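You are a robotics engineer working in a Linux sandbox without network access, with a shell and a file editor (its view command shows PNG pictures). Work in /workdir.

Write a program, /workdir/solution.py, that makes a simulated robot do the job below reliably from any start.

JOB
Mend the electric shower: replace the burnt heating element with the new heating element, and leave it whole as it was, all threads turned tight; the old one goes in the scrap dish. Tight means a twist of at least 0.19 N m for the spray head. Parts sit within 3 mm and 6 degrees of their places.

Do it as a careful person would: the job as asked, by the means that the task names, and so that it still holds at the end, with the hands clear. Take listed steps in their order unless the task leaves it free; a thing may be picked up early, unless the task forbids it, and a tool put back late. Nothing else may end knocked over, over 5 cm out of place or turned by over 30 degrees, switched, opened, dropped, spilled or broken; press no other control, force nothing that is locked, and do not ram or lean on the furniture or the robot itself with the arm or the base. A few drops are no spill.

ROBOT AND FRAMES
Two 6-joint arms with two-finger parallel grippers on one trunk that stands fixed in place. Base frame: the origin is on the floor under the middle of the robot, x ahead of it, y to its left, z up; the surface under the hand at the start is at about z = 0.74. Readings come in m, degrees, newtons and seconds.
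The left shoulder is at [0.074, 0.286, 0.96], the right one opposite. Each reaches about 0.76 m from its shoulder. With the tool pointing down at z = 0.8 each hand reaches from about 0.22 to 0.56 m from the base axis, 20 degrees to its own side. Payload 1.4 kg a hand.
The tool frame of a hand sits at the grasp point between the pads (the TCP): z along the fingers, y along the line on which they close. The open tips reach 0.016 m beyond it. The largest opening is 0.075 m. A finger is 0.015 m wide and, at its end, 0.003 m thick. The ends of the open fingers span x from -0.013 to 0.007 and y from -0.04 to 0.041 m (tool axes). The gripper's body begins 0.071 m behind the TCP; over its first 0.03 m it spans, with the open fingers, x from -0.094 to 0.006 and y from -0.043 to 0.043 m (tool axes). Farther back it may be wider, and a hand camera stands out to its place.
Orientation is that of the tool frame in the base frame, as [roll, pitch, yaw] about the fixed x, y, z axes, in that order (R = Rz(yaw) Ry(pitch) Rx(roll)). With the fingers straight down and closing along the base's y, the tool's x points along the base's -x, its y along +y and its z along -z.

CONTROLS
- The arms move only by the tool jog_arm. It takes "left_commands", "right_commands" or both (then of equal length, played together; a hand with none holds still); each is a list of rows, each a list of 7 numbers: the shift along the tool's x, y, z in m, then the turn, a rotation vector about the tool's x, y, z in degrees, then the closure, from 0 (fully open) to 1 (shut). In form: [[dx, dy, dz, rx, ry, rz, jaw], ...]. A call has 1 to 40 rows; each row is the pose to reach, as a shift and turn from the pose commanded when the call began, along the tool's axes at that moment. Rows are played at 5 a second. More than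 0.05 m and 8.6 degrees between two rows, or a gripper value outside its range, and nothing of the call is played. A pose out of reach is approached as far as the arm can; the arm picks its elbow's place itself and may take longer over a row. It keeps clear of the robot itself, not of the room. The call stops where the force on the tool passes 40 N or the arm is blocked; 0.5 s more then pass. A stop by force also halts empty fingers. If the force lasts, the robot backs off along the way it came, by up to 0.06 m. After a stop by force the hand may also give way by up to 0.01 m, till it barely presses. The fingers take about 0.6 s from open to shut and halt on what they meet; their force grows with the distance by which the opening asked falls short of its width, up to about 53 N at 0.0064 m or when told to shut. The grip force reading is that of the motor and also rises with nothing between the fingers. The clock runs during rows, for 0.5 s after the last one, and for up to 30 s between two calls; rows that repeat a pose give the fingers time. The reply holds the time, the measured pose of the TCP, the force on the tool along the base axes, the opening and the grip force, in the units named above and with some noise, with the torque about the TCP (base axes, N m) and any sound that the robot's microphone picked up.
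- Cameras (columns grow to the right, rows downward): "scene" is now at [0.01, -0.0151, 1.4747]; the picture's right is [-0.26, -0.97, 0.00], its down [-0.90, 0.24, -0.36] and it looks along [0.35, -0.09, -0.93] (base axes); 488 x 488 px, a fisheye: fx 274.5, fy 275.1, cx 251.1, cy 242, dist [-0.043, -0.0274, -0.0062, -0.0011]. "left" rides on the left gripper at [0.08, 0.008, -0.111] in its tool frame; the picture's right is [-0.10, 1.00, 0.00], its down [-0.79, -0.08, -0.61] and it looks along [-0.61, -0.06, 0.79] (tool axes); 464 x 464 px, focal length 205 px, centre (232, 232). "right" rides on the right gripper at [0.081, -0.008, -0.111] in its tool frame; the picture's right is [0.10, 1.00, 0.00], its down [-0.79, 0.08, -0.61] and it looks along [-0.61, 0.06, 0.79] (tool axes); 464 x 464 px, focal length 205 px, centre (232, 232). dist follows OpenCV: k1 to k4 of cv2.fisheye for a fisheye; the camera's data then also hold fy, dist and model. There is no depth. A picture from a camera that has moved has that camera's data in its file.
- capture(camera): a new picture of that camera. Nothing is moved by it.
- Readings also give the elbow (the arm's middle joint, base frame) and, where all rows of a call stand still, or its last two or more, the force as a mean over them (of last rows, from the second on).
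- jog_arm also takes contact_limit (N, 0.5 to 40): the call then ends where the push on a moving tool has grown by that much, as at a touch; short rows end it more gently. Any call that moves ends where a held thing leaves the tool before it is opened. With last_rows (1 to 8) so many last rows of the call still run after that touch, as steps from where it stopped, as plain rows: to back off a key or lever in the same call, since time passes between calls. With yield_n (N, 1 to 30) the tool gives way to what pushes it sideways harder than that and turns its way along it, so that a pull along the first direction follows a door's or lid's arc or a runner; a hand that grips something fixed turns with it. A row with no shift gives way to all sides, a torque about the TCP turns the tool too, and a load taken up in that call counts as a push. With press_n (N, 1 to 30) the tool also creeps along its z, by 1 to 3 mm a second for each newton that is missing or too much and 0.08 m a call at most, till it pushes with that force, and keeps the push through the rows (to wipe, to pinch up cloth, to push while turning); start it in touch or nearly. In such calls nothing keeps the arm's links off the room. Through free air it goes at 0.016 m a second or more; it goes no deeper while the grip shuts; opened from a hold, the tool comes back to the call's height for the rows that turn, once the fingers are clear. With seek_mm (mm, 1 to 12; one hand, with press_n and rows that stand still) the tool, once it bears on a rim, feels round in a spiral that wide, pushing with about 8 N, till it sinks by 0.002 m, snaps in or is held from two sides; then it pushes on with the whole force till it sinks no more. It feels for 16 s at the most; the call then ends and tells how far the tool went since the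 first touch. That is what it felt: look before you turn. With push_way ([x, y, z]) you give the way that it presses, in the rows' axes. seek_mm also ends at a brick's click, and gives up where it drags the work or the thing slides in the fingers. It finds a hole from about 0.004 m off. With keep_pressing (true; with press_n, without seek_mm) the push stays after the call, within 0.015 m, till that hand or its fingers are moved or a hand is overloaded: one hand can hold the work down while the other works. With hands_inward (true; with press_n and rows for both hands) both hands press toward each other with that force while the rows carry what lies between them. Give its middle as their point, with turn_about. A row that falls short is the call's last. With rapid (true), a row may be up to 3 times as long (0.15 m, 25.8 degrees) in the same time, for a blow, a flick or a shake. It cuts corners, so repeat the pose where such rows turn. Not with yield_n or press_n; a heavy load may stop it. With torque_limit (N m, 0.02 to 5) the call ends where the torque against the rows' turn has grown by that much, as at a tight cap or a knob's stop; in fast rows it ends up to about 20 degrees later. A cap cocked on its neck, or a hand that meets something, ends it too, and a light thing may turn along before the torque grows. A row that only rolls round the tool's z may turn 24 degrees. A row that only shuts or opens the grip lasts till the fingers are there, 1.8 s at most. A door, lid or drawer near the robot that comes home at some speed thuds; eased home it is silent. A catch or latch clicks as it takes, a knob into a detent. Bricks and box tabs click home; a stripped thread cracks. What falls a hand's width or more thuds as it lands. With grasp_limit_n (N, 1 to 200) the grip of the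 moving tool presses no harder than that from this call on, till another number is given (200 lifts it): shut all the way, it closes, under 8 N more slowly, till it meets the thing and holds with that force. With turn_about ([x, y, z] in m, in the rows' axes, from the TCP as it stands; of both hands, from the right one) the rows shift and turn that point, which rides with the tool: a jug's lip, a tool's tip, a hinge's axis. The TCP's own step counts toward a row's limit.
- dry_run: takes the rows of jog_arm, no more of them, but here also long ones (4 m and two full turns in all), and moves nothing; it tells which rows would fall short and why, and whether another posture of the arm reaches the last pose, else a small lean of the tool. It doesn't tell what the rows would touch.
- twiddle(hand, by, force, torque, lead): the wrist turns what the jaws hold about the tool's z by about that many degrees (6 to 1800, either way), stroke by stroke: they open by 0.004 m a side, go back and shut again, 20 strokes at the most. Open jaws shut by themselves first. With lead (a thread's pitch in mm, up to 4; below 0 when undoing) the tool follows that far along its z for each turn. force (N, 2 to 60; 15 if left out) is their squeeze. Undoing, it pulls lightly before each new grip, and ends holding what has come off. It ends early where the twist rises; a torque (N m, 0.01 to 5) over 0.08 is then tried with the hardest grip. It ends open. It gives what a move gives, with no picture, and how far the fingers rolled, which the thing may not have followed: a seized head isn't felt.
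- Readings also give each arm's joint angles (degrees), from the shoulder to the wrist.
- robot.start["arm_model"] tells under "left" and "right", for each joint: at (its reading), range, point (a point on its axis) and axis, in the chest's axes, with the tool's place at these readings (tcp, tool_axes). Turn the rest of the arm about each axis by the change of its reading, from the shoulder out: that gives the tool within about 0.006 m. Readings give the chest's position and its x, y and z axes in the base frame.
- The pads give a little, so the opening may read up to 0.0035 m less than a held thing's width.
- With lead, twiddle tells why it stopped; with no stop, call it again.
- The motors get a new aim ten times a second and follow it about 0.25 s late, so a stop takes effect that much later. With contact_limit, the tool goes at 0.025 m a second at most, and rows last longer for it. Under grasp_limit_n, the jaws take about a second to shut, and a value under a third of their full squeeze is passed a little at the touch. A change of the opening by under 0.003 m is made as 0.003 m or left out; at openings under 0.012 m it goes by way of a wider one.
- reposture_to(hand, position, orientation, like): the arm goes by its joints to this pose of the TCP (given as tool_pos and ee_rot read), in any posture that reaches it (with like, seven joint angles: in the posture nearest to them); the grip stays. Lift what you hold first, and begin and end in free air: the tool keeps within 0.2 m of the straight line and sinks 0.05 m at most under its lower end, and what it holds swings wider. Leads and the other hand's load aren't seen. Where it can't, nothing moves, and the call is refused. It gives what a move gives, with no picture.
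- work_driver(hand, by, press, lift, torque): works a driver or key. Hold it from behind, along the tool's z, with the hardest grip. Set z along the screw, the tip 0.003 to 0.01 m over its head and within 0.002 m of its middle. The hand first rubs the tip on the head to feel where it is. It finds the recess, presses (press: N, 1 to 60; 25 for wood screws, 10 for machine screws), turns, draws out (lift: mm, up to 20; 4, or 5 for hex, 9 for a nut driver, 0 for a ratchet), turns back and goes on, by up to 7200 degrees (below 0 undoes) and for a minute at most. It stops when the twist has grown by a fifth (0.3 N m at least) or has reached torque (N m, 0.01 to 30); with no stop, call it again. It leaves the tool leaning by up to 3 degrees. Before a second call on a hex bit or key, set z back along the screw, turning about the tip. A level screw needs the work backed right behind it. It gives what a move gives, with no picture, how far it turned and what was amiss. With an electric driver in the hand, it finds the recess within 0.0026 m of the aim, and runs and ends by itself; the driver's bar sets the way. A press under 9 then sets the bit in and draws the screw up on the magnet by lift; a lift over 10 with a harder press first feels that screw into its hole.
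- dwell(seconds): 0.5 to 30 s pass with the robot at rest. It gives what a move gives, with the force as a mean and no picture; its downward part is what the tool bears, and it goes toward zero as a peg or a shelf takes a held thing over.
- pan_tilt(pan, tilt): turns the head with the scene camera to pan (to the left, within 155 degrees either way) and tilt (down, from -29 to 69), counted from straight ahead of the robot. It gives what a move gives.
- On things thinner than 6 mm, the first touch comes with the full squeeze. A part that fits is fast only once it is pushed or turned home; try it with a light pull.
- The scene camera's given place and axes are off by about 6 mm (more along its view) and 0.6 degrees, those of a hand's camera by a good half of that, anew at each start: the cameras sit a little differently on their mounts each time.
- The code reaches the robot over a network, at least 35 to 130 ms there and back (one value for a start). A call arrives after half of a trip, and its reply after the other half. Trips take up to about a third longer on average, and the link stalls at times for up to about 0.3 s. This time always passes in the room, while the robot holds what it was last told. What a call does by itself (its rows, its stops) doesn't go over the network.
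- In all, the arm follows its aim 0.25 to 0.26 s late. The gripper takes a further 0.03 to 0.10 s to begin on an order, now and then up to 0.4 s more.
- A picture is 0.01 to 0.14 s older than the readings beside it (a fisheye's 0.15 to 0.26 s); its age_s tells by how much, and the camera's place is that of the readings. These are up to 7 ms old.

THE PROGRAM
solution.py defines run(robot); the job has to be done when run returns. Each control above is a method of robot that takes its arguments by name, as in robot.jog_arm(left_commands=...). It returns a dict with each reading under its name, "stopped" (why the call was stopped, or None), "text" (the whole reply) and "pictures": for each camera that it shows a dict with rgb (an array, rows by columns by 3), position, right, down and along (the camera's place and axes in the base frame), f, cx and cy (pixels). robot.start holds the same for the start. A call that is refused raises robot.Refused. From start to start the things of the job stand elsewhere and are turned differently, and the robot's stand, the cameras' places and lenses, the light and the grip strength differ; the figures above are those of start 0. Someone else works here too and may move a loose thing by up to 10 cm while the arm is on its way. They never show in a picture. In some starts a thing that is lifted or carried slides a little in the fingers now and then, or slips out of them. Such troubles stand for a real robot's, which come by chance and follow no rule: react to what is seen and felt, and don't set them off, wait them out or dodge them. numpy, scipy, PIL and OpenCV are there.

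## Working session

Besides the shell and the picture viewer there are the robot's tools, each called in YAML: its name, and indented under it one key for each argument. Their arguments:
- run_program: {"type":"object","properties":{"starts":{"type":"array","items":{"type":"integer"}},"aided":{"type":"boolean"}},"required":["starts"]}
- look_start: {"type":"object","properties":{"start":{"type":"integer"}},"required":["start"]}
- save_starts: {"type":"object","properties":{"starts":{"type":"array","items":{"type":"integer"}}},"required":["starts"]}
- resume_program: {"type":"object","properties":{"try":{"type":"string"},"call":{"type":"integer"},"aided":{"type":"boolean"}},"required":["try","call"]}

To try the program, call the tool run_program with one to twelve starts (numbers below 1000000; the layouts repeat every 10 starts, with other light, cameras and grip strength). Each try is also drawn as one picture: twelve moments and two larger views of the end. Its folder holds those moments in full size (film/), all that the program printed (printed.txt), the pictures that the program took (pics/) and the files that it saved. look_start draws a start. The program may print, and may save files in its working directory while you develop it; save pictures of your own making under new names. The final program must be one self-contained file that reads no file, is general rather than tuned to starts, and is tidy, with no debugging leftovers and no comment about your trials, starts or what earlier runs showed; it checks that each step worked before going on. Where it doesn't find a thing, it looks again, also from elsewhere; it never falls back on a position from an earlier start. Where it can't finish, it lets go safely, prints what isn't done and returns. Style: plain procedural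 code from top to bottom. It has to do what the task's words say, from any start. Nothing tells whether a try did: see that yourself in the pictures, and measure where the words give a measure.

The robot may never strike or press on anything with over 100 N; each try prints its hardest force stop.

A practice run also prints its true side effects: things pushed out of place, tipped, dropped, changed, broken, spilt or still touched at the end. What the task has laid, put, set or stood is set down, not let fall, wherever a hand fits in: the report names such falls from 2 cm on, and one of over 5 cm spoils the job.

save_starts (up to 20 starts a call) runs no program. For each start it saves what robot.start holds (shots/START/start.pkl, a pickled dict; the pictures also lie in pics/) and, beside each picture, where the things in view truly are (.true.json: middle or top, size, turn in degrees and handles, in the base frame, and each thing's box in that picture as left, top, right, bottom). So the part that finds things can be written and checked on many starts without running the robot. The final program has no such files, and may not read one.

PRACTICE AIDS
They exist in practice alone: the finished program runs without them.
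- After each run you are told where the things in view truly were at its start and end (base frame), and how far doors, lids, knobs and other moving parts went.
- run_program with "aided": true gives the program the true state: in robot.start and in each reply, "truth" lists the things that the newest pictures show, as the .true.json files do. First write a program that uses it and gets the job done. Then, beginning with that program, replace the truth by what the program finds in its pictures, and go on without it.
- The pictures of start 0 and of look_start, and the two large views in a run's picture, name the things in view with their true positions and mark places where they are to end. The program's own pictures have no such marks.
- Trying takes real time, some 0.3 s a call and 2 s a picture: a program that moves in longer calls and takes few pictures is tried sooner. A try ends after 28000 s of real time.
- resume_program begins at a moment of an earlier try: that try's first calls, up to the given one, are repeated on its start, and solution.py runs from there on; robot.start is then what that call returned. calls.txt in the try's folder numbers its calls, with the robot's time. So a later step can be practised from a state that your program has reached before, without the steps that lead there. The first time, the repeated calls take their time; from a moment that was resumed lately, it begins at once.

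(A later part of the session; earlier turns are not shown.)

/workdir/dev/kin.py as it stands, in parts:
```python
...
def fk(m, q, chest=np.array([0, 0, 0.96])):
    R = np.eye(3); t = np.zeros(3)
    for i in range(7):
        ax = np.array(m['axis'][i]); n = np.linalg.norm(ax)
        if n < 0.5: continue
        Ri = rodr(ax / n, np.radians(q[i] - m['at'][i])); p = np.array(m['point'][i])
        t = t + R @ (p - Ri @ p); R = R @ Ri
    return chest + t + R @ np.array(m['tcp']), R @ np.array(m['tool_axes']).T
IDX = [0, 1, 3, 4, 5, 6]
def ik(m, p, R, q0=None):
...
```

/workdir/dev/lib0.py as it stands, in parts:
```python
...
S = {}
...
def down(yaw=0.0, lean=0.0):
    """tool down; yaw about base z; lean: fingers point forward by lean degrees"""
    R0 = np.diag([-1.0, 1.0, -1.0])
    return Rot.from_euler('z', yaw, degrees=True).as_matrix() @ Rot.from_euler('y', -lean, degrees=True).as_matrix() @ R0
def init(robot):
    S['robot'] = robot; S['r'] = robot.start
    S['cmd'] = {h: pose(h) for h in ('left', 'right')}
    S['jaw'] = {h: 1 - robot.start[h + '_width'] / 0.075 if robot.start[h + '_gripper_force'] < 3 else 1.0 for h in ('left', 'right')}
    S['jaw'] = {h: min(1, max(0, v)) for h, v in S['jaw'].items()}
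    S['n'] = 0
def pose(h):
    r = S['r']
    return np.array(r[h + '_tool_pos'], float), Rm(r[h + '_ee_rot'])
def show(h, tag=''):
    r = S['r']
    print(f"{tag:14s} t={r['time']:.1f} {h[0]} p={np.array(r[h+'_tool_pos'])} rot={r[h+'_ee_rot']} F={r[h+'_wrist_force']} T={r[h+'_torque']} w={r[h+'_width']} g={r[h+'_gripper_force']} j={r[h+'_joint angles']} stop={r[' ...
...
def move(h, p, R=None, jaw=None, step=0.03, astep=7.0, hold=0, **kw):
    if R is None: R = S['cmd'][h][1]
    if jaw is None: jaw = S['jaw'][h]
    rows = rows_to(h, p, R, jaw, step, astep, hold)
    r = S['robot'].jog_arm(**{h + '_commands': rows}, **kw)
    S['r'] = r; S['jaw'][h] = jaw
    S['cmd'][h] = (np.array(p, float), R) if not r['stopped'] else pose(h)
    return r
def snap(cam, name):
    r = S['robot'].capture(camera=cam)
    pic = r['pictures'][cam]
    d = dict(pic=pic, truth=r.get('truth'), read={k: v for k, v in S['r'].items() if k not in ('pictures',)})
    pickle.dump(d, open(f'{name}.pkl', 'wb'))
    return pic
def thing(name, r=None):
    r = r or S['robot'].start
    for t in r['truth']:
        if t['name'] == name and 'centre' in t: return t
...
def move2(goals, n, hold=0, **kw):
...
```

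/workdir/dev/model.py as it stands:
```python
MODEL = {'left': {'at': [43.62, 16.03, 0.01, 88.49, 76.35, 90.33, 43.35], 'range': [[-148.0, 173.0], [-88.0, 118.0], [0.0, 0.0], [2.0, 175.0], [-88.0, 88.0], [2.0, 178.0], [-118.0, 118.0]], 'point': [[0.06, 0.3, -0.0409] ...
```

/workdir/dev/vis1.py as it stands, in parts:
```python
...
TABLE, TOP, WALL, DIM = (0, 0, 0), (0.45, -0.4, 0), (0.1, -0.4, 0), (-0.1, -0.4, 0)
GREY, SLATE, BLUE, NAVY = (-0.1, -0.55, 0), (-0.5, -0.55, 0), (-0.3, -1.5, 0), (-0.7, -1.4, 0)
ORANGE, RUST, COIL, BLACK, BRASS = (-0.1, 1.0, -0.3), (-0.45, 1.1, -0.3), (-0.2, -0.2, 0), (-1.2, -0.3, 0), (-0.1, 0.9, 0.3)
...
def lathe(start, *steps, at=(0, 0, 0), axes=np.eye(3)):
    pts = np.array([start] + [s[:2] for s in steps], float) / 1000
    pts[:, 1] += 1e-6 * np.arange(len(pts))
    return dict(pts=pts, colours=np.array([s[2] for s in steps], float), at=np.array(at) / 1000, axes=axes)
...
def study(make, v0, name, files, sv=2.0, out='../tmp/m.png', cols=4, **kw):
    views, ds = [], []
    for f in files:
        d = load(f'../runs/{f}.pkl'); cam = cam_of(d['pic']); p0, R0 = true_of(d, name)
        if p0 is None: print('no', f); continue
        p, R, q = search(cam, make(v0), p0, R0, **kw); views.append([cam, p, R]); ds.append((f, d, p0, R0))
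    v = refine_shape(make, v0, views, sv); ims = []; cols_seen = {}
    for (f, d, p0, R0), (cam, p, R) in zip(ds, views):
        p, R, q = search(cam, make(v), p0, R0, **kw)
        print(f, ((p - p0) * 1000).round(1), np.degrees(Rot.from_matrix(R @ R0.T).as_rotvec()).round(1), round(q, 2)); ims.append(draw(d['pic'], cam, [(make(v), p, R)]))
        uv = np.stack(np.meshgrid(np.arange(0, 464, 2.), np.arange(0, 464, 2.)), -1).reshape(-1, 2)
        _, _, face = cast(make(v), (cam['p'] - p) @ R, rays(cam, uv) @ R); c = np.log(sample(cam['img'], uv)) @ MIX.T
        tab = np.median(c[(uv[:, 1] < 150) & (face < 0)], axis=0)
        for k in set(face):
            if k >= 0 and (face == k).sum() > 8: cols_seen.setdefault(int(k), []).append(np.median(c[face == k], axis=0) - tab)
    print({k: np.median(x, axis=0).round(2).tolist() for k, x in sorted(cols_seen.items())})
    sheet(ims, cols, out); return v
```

View /workdir/tmp/m.png

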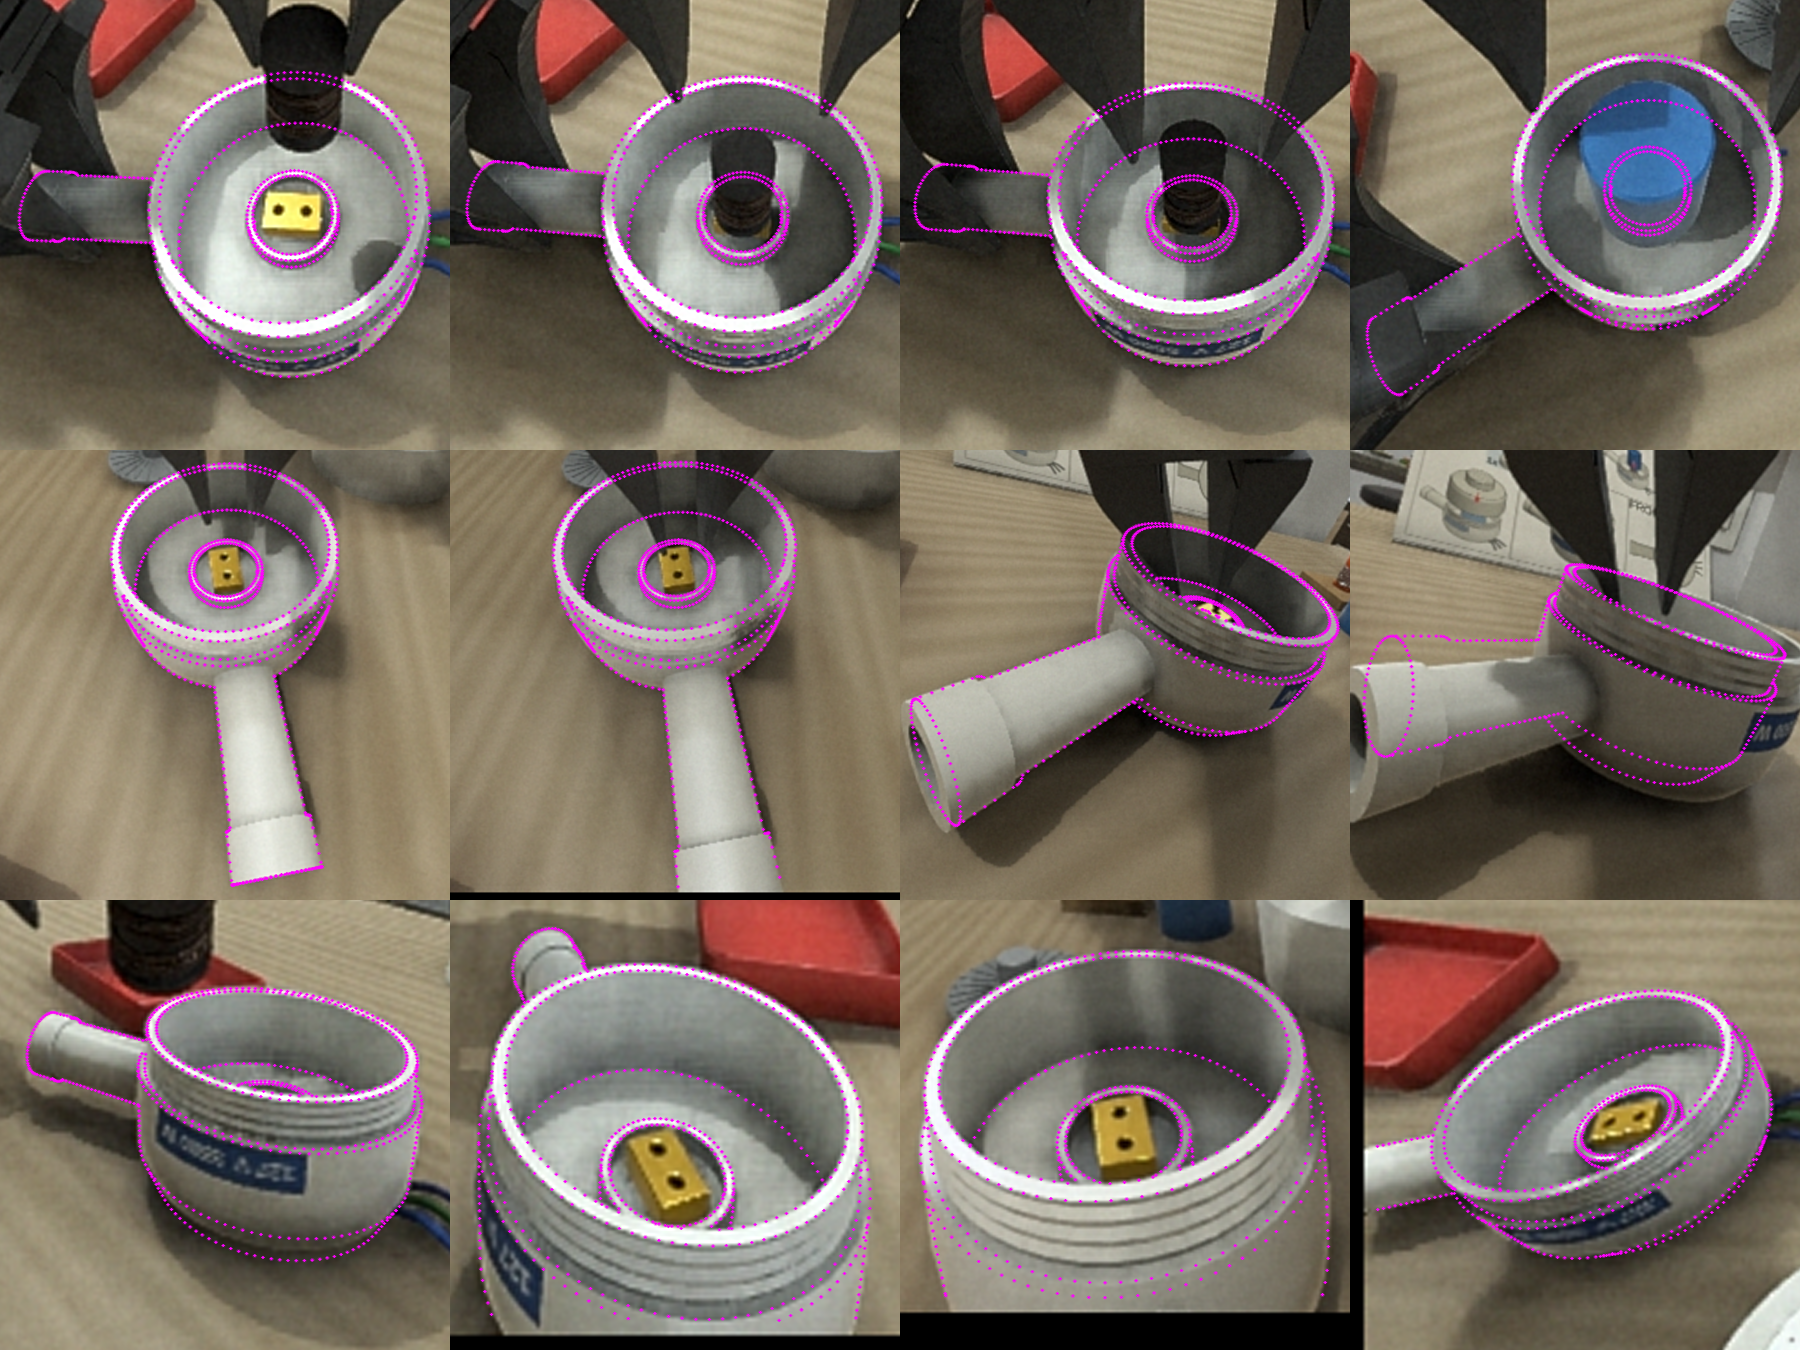

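```bash
cd /workdir/dev; sed -i 's/np.median(x, axis=0).round(2).tolist()/np.median(np.array(x, float), axis=0).round(2).tolist()/; s/^TABLE, TOP, WALL, DIM = .*/TABLE, TOP, WALL, DIM = (0, 0, 0), (0.45, -0.3, 0), (0.1, -0.3, 0), (-0.1, -0.3, 0)/' vis1.py; cat > m3.py <<'E'
from vis1 import *
def head(v):
    r1, z1, rs, zs, rk, zk, zt = v
    return [lathe((58, 0), (r1, z1, WALL), (rs, zs, WALL), (rk, zk, TOP), (rk, zt, DIM), (0, 72, TOP))]
study(head, [58, 14, 53, 42, 29, 52, 70], 'spray head', ['007_start5/r2', '007_start5/r1', '008_start5/b0', '011_start5/a0'] + ['012_start5/' + x for x in 's0 s1 p0 p1 p2 q1'.split()] + ['003_start0/c0', '004_start5/a1'], sv=4, out='../tmp/m.png')
def baffle(v):
    z0, z1, rk, zk = v
    return [lathe((40, 0), (40, z0, SLATE), (rk, z1, GREY), (rk, 25, SLATE), (0, 25, GREY))]
study(baffle, [4, 10, 11, 25], 'baffle plate', ['007_start5/r2', '007_start5/r3', '007_start5/r4', '007_start5/r5', '008_start5/a4', '008_start5/a3', '011_start5/b1', '012_start5/g0'], sv=4, out='../tmp/m2.png')
def chamber(v):
    r, r2, h = v
    return [lathe((r, 0), (r2, h, NAVY), (0, h, BLUE))]
study(chamber, [25, 25, 56], 'heating chamber', ['008_start5/b0', '008_start5/b1', '011_start5/a0', '011_start5/a1', '012_start5/s3', '012_start5/s4', '012_start5/p0', '012_start5/p1'], sv=[2, 2, 0.01], out='../tmp/m3.png')
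def element(v):
    r, z1, z2, rc, rb = v
    return [lathe((0, 7), (rb, 7, RUST), (rb, z1, RUST), (rc, z1 + .01, RUST), (rc, z2, COIL), (r, z2 + .01, RUST), (r, 49, RUST), (0, 49, ORANGE))]
study(element, [12.5, 13, 37, 12, 12.5], 'new heating element', ['003_start0/c0', '003_start0/c1', '003_start0/c2', '008_start5/a3', '008_start5/a4', '008_start5/b1', '004_start5/a0', '004_start5/a5'], sv=[1, 2, 2, 1, 1], out='../tmp/m4.png')
cv2.imwrite('../tmp/m2.png', np.vstack([cv2.imread(f'../tmp/m{k}.png') for k in (2, 3, 4)])[::1, ::1])
cv2.imwrite('../tmp/m2.png', cv2.resize(cv2.imread('../tmp/m2.png'), None, fx=0.7, fy=0.7, interpolation=cv2.INTER_AREA))
E
time python3 m3.py
```

```text
shape [58.12 17.19 54.93 46.78 29.1  52.83 69.98] 
  sd [0.07 0.81 0.07 0.15 0.05 0.17 0.18] 
  support {0: (0.54, 41), 1: (0.58, 11), 2: (0.83, 91), 3: (0.77, 35), 4: (0.74, 51), 50: (0.64, 16), 51: (0.39, 26), 52: (0.89, 0), 53: (0.6, 12)}
007_start5/r2 [-2.7  0.9 -1.5] [ 0.   0.7 -0. ] 0.85
007_start5/r1 [-3.8 -0.9 -2.6] [-0.3  0.4  0. ] 0.65
008_start5/b0 [-1.3 -0.  -1.1] [ 0.1  0.6 -0. ] 0.82
011_start5/a0 [-2.8  0.2 -1.1] [ 0.1  0.8 -0. ] 0.81
012_start5/s0 [ -3.9 -17.7  23. ] [-3.9  0.8  0. ] 0.68
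012_start5/s1 [  1.6 -18.3  22.5] [-4.2  0.5  0. ] 0.59
012_start5/p0 [-12.  -11.4  27.8] [-3.8  0.9  0. ] 0.74
012_start5/p1 [-15.8  -7.3  24.8] [-3.3  1.   0. ] 0.65
012_start5/p2 [-15.6  -7.2  24.9] [-3.4  1.  -0. ] 0.66
012_start5/q1 [-6.1 -2.8 -3.8] [-0.2  0.4 -0. ] 0.77
003_start0/c0 [ 7.6 -2.1  2. ] [-2.8 -2.   0. ] 0.66
004_start5/a1 [-4.8 -1.5 -2. ] [-0.1  0.7  0. ] 0.74
{0: [-0.13, -0.11, -0.01], 1: [0.01, -0.14, -0.01], 2: [0.42, -0.24, -0.02], 3: [0.03, -0.19, -0.01], 4: [0.51, -0.25, -0.03]}
shape [ 9.35  9.89 10.89 25.  ] 
  sd [0.14 0.14 0.06 4.  ] 
  support {0: (0.33, 34), 1: (0.61, 93), 2: (0.66, 23), 3: (0.86, 20), 50: (0.4, 10), 52: (0.47, 10)}
007_start5/r2 [-6.3  2.6 -2.2] [ 0.9  1.2 -0. ] 0.61
007_start5/r3 [-3.8  0.7 -3. ] [0.4 0.2 0. ] 0.53
007_start5/r4 [-0.3 -0.2 -5.6] [0.3 0.1 0. ] 0.62
007_start5/r5 [-13.5  -6.3  22.9] [-2.7  7.8  0. ] 0.45
008_start5/a4 [-6.7  0.3 -2.1] [-0.2  0.8  0. ] 0.67
008_start5/a3 [-3.1 -0.8 -3.7] [-0.1 -0.7  0. ] 0.6
011_start5/b1 [ 0.1  3.2 -5.3] [-0.3  0.   0. ] 0.75
012_start5/g0 [ 4.6  4.1 -3.6] [-0.5 -0.5 -0. ] 0.8
{0: [-0.4, -0.17, -0.01], 1: [-0.05, -0.3, -0.03], 2: [-0.65, -0.3, -0.03], 3: [0.06, -0.29, -0.03]}
shape [24.02 24.64 56.  ] 
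  sd [0.12 0.1  0.01] 
  support {0: (0.67, 32), 1: (0.8, 73), 50: (0.77, 54)}
008_start5/b0 [-4.   2.4 -6.8] [0.6 3.  0. ] 0.69
008_start5/b1 [-3.3  2.8 -5.1] [ 0.8  0.6 -0. ] 0.74
011_start5/a0 [-2.   1.5 -2.4] [-1.4 -3.3  0. ] 0.75
011_start5/a1 [ 3.8 -1.9  2. ] [ -1.3 -10.9   0. ] 0.75
012_start5/s3 [ -0.3 -15.4  27.2] [-4.8  0.6  0. ] 0.93
012_start5/s4 [ -2.7 -15.8  28.7] [1.  1.2 0. ] 0.77
012_start5/p0 [-12.3 -17.9  26.8] [-3.3  1.8 -0. ] 0.94
012_start5/p1 [-16.9 -12.5  25.6] [-3.1  1.4  0. ] 0.7
{0: [-0.4, -0.59, -0.03], 1: [-0.08, -1.03, 0.04]}
shape [12.15 14.06 35.61 12.04 12.22] 
  sd [0.07 0.09 0.08 0.07 0.09] 
  support {1: (0.92, 25), 2: (0.76, 27), 3: (0.8, 26), 4: (0.9, 24), 5: (0.89, 26), 6: (0.83, 52), 51: (0.39, 8), 53: (0.49, 20), 55: (0.9, 14)}
003_start0/c0 [17.9 -5.5  8.7] [-2.9 -1.8  0. ] 0.83
003_start0/c1 [ 4.4 -6.4 -2.3] [-3.1 -1.9  0. ] 0.8
003_start0/c2 [ 8.3 -5.8 -0.1] [-3.7 -0.4  0. ] 0.9
008_start5/a3 [-0.7 -3.2 -4.8] [0.3 0.7 0. ] 0.8
008_start5/a4 [-1.8 -3.2 -6.4] [0.4 1.3 0. ] 0.76
008_start5/b1 [ 2.5  0.1 -6.4] [-0.3  0.8  0. ] 0.9
004_start5/a0 [-0.4 -0.4 -6.4] [ 0.6  1.2 -0. ] 0.8
004_start5/a5 [ 0.1  0.1 -4.8] [-0.1  0.9 -0. ] 0.83
{1: [-1.15, 0.76, -0.06], 3: [-0.5, 0.03, -0.02], 5: [-0.8, 1.04, -0.06], 6: [-0.15, 0.78, -0.12]}
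real	0m8.404s
user	0m9.561s
sys	0m0.393s
```

View /workdir/tmp/m.png

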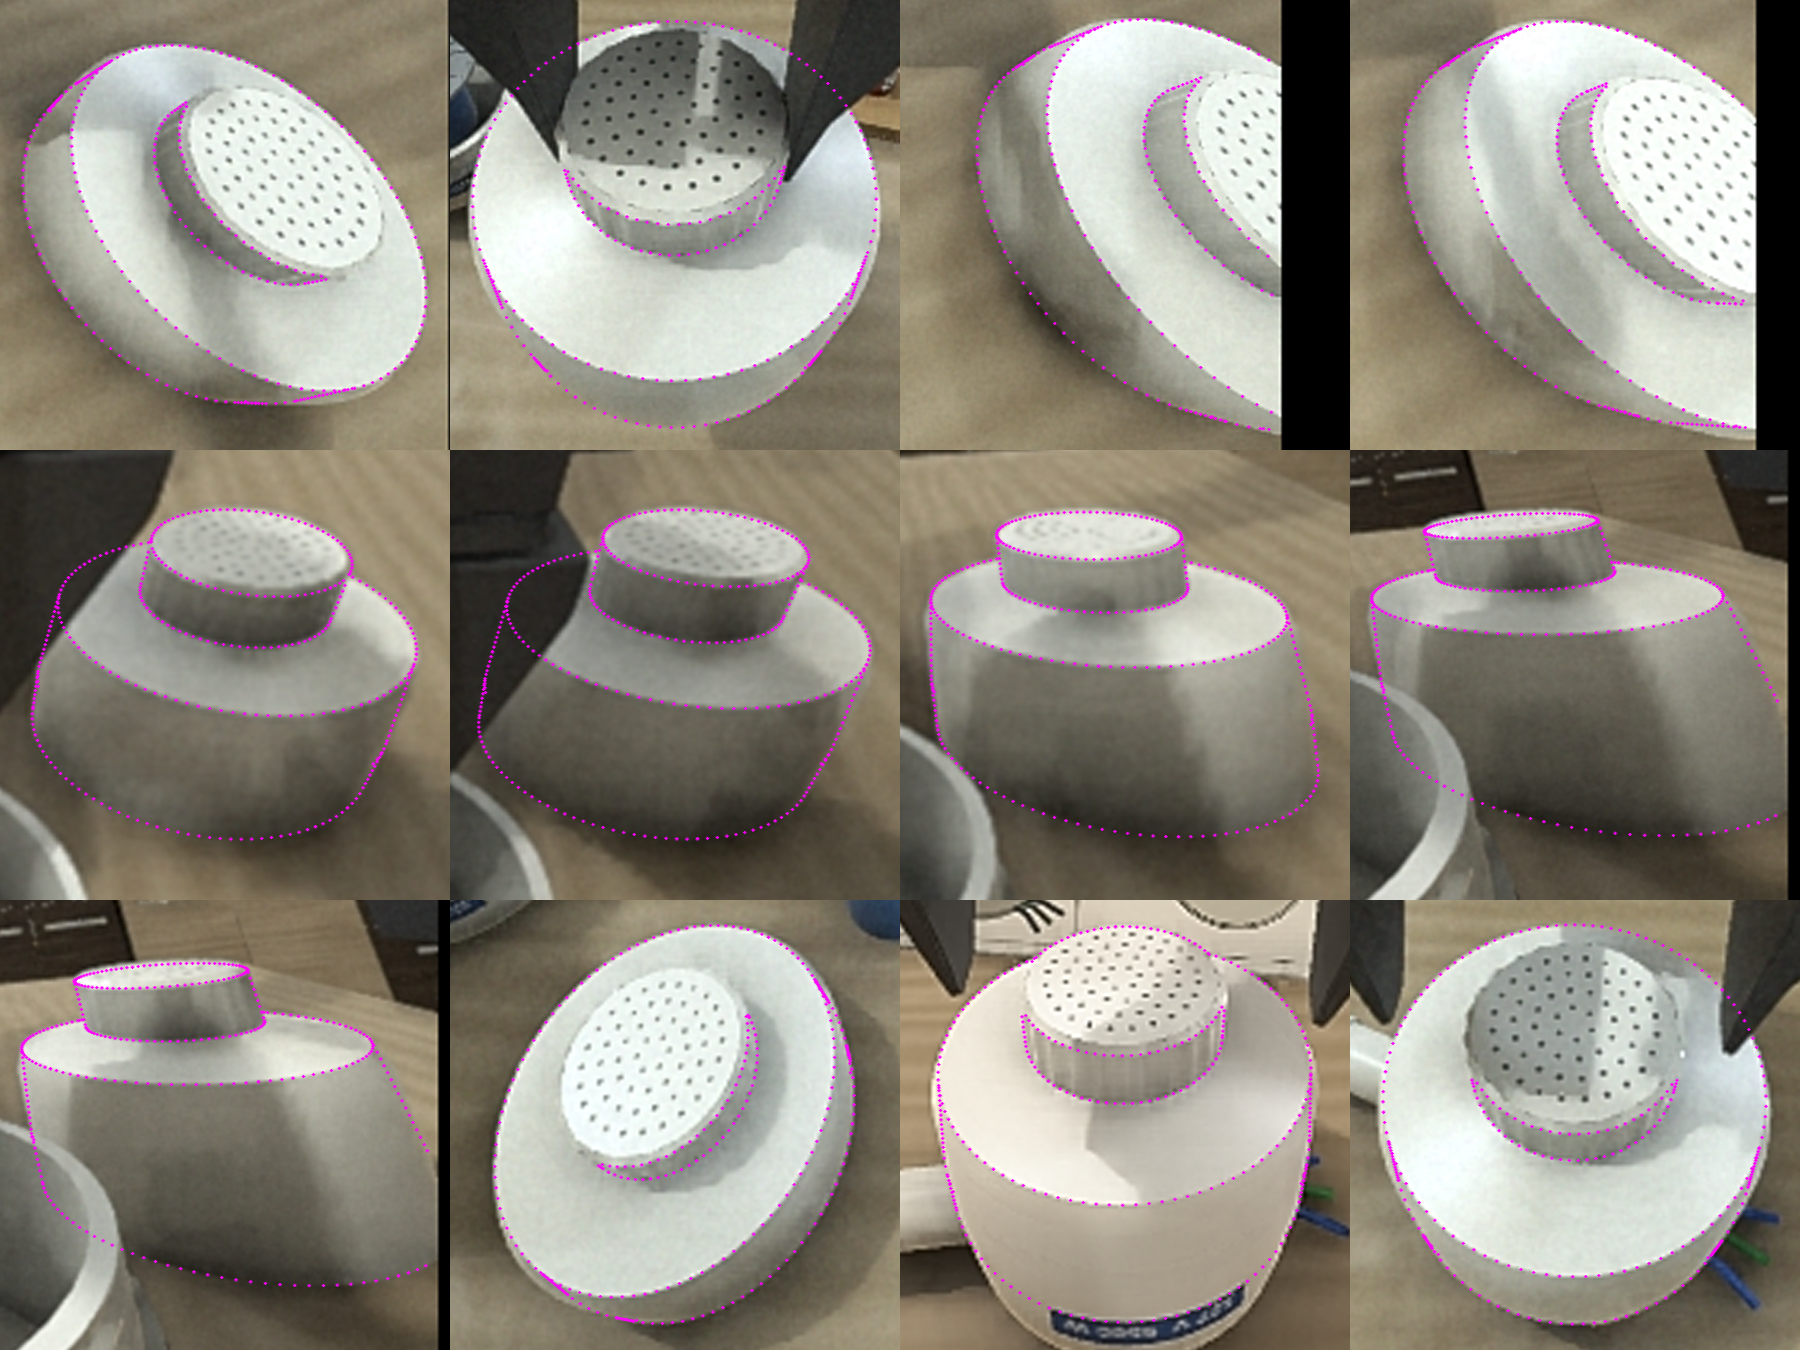

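View /workdir/tmp/m2.png

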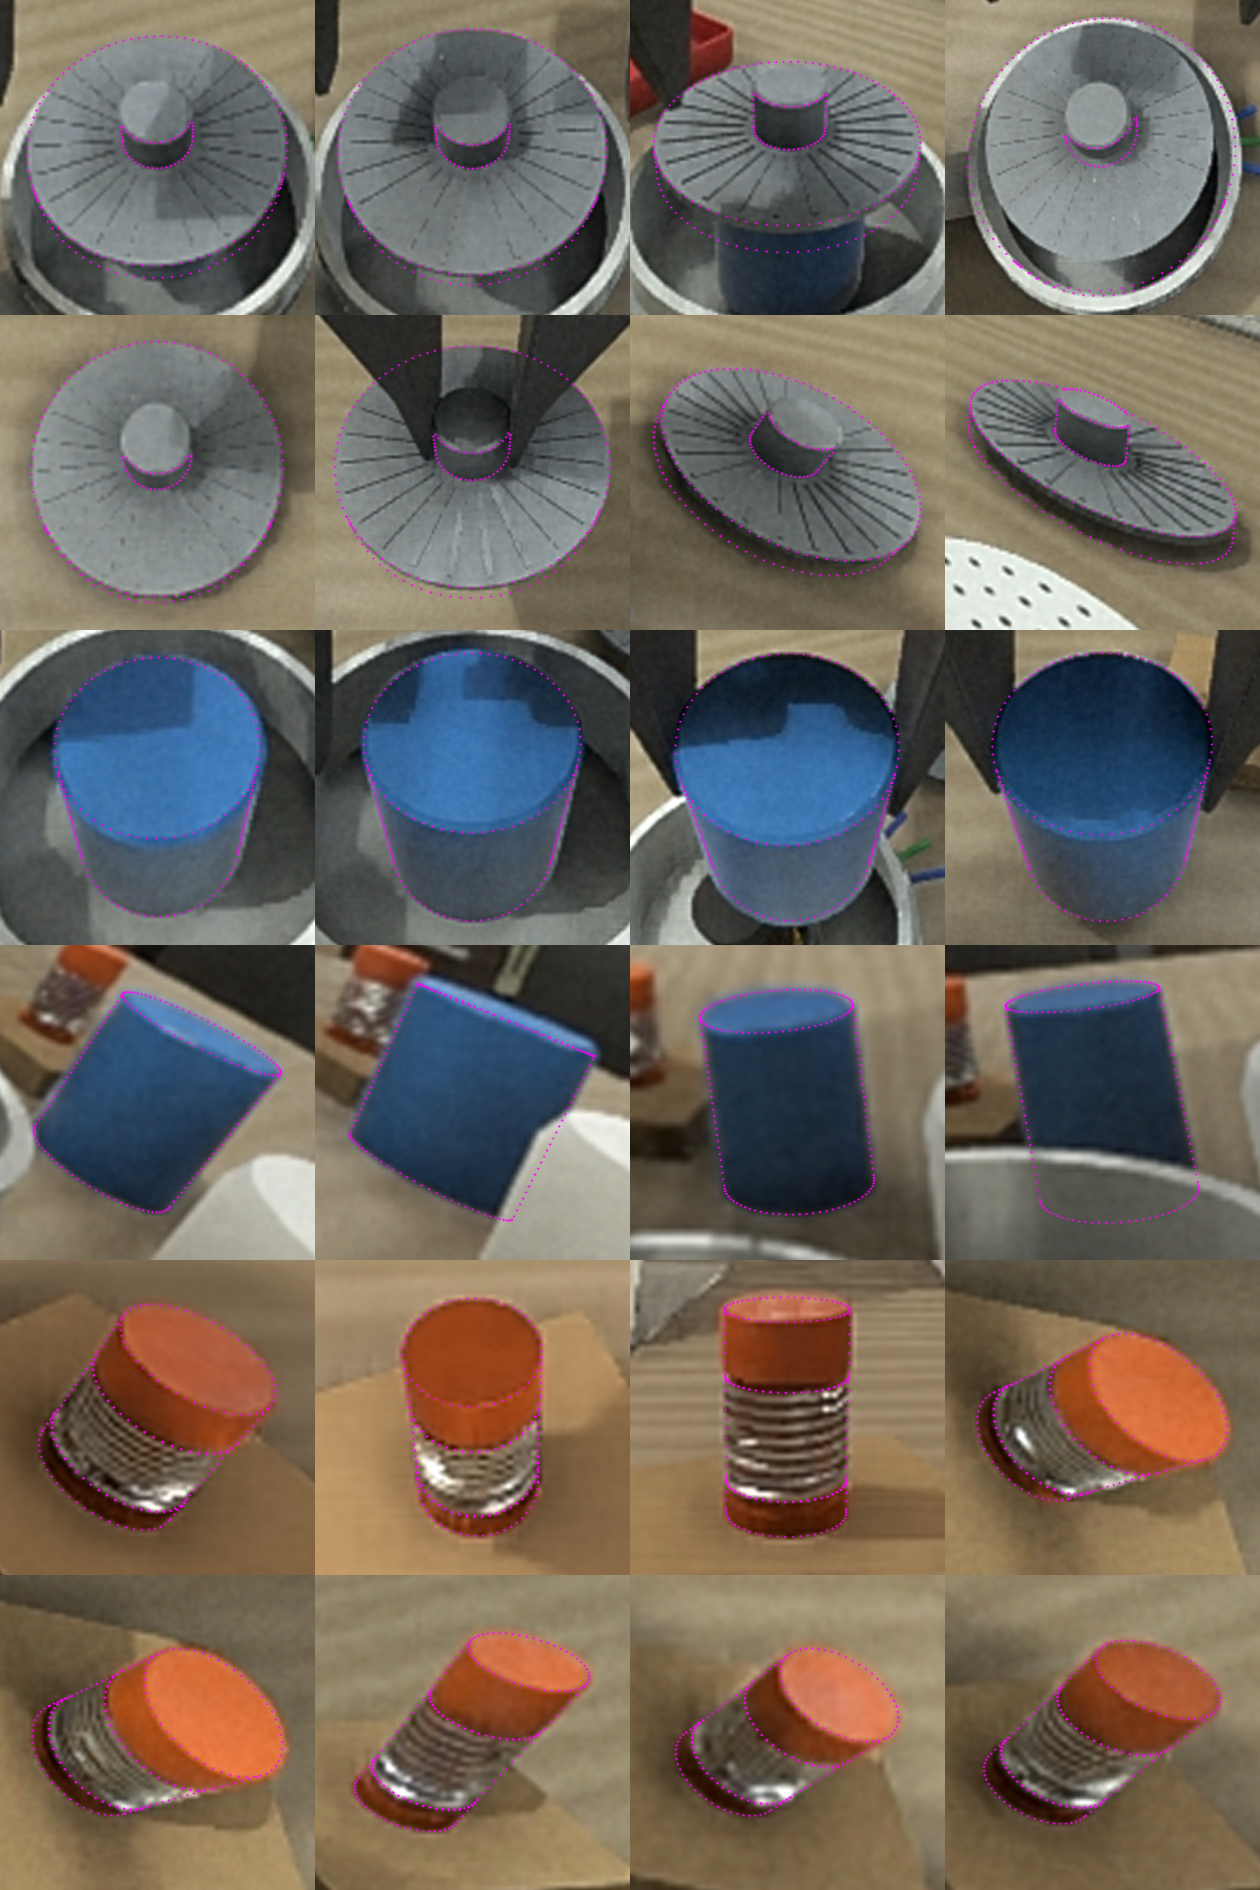

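```bash
cd /workdir/dev; cat > e12.py <<'E'
def okpose(h, p, R):
    q, e = ik(MODEL[h], np.array(p), R)
    return e < 0.5
def jmove(h, qs, hold=0):
    p0, R0 = S['cmd'][h]; rows = []
    for q in qs:
        p, R = fk(MODEL[h], q)
        rows.append([float(x) for x in np.r_[R0.T @ (p - p0), np.degrees(Rot.from_matrix(R0.T @ R).as_rotvec()), S['jaw'][h]]])
    S['r'] = S['robot'].jog_arm(**{h + '_commands': rows + [rows[-1]] * hold}); S['cmd'][h] = (p, R)
    return ik(MODEL[h], *pose(h), q)[0]
def run(robot):
    global MODEL
    init(robot); MODEL = robot.start['arm_model']
    move2({'left': (np.array([0.25, 0.30, 0.97]), down(0, 0)), 'right': (np.array([0.25, -0.36, 0.97]), down(0, 0))}, 10)
    robot.pan_tilt(pan=-5, tilt=55); snap('scene', 'scene0')
    r = robot.capture(camera='scene')
    c = np.array(thing('spray head', r)['centre']); n = 0
    for h, sg in (('right', 1), ('left', -1)):
        for k, jaw in enumerate((0, 0.35, 0.65, 0.95)):
            move(h, S['cmd'][h][0], jaw=jaw); snap(h, f'f{h[0]}{k}')
        move(h, S['cmd'][h][0], jaw=0)
        for yaw, lean, back, z in ((20, 20, 0.06, 0.93), (20, 0, 0.13, 0.93), (-25, 10, 0.11, 0.92), (-50, 5, 0.12, 0.92), (20, 10, 0.11, 0.98), (60, 10, 0.12, 0.92), (90, 10, 0.13, 0.92), (50, 40, 0.08, 0.93), (30, 65, 0.12, 0.92), (70, 65, 0.13, 0.92), (10, 45, 0.12, 0.88), (20, 20, 0.16, 0.85)):
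            sh = np.array([0.06, -0.3 * sg]); d = c[:2] - sh; d /= np.linalg.norm(d)
            az = np.degrees(np.arctan2(d[1], d[0])); R = down(az + sg * (yaw - 20), lean)
            for extra_back in np.arange(0, 0.25, 0.02):
                p = np.r_[c[:2] - d * (back + extra_back), z]
                if okpose(h, p + np.r_[d * 0.015, 0], R): break
            else: continue
            move(h, p, R, step=0.04); show(h, f'c{n}'); snap(h, f'c{n}'); n += 1
        if h == 'right':
            p = np.r_[c[:2] - d * 0.12, 0.90]; R = down(az, 10); move(h, p, R)
            q0 = ik(MODEL[h], p, R, S['r'][h + '_joint angles'])[0]
            one = np.zeros(7); one[IDX] = [1, 1, 1, 2, 2, 2]
            for k, s in enumerate((2, -2, 2, -2)):
                jmove(h, [q0 + s * one], 1); q = jmove(h, [q0 + s * one * u for u in (0.6, 0.3, 0.1, 0)], 1); print('from', s, (q - q0)[IDX].round(2), (pose(h)[0] - p) * 1000); snap(h, f'h{k}')
            for s in (0.1, 0.2, 0.3, 0.4, 0.5, 0.7, 0.9, 0.7, 0.5, 0.3, 0.1, -0.1, -0.3):
                q = jmove(h, [q0 - s * one]); print('step', -s, (q - q0)[IDX].round(2))
            for s in (1, -1):
                jmove(h, [q0 + 2 * s * one], 1)
                q = jmove(h, [q0 + s * one * u * (-1) ** i for i, u in enumerate((0.7, 0.6, 0.5, 0.42, 0.35, 0.28, 0.2, 0.13, 0.06, 0)) for _ in (0, 1)]); print('dither', s, (q - q0)[IDX].round(2), (pose(h)[0] - p) * 1000)
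            S['r'] = robot.dwell(seconds=5); print('dwell', (pose(h)[0] - p) * 1000)
        move(h, [0.25, -0.33 * sg, 0.97], down(0, 0))
E
cat kin.py model.py lib0.py e12.py > ../solution.py
```

```text
(no output)
```

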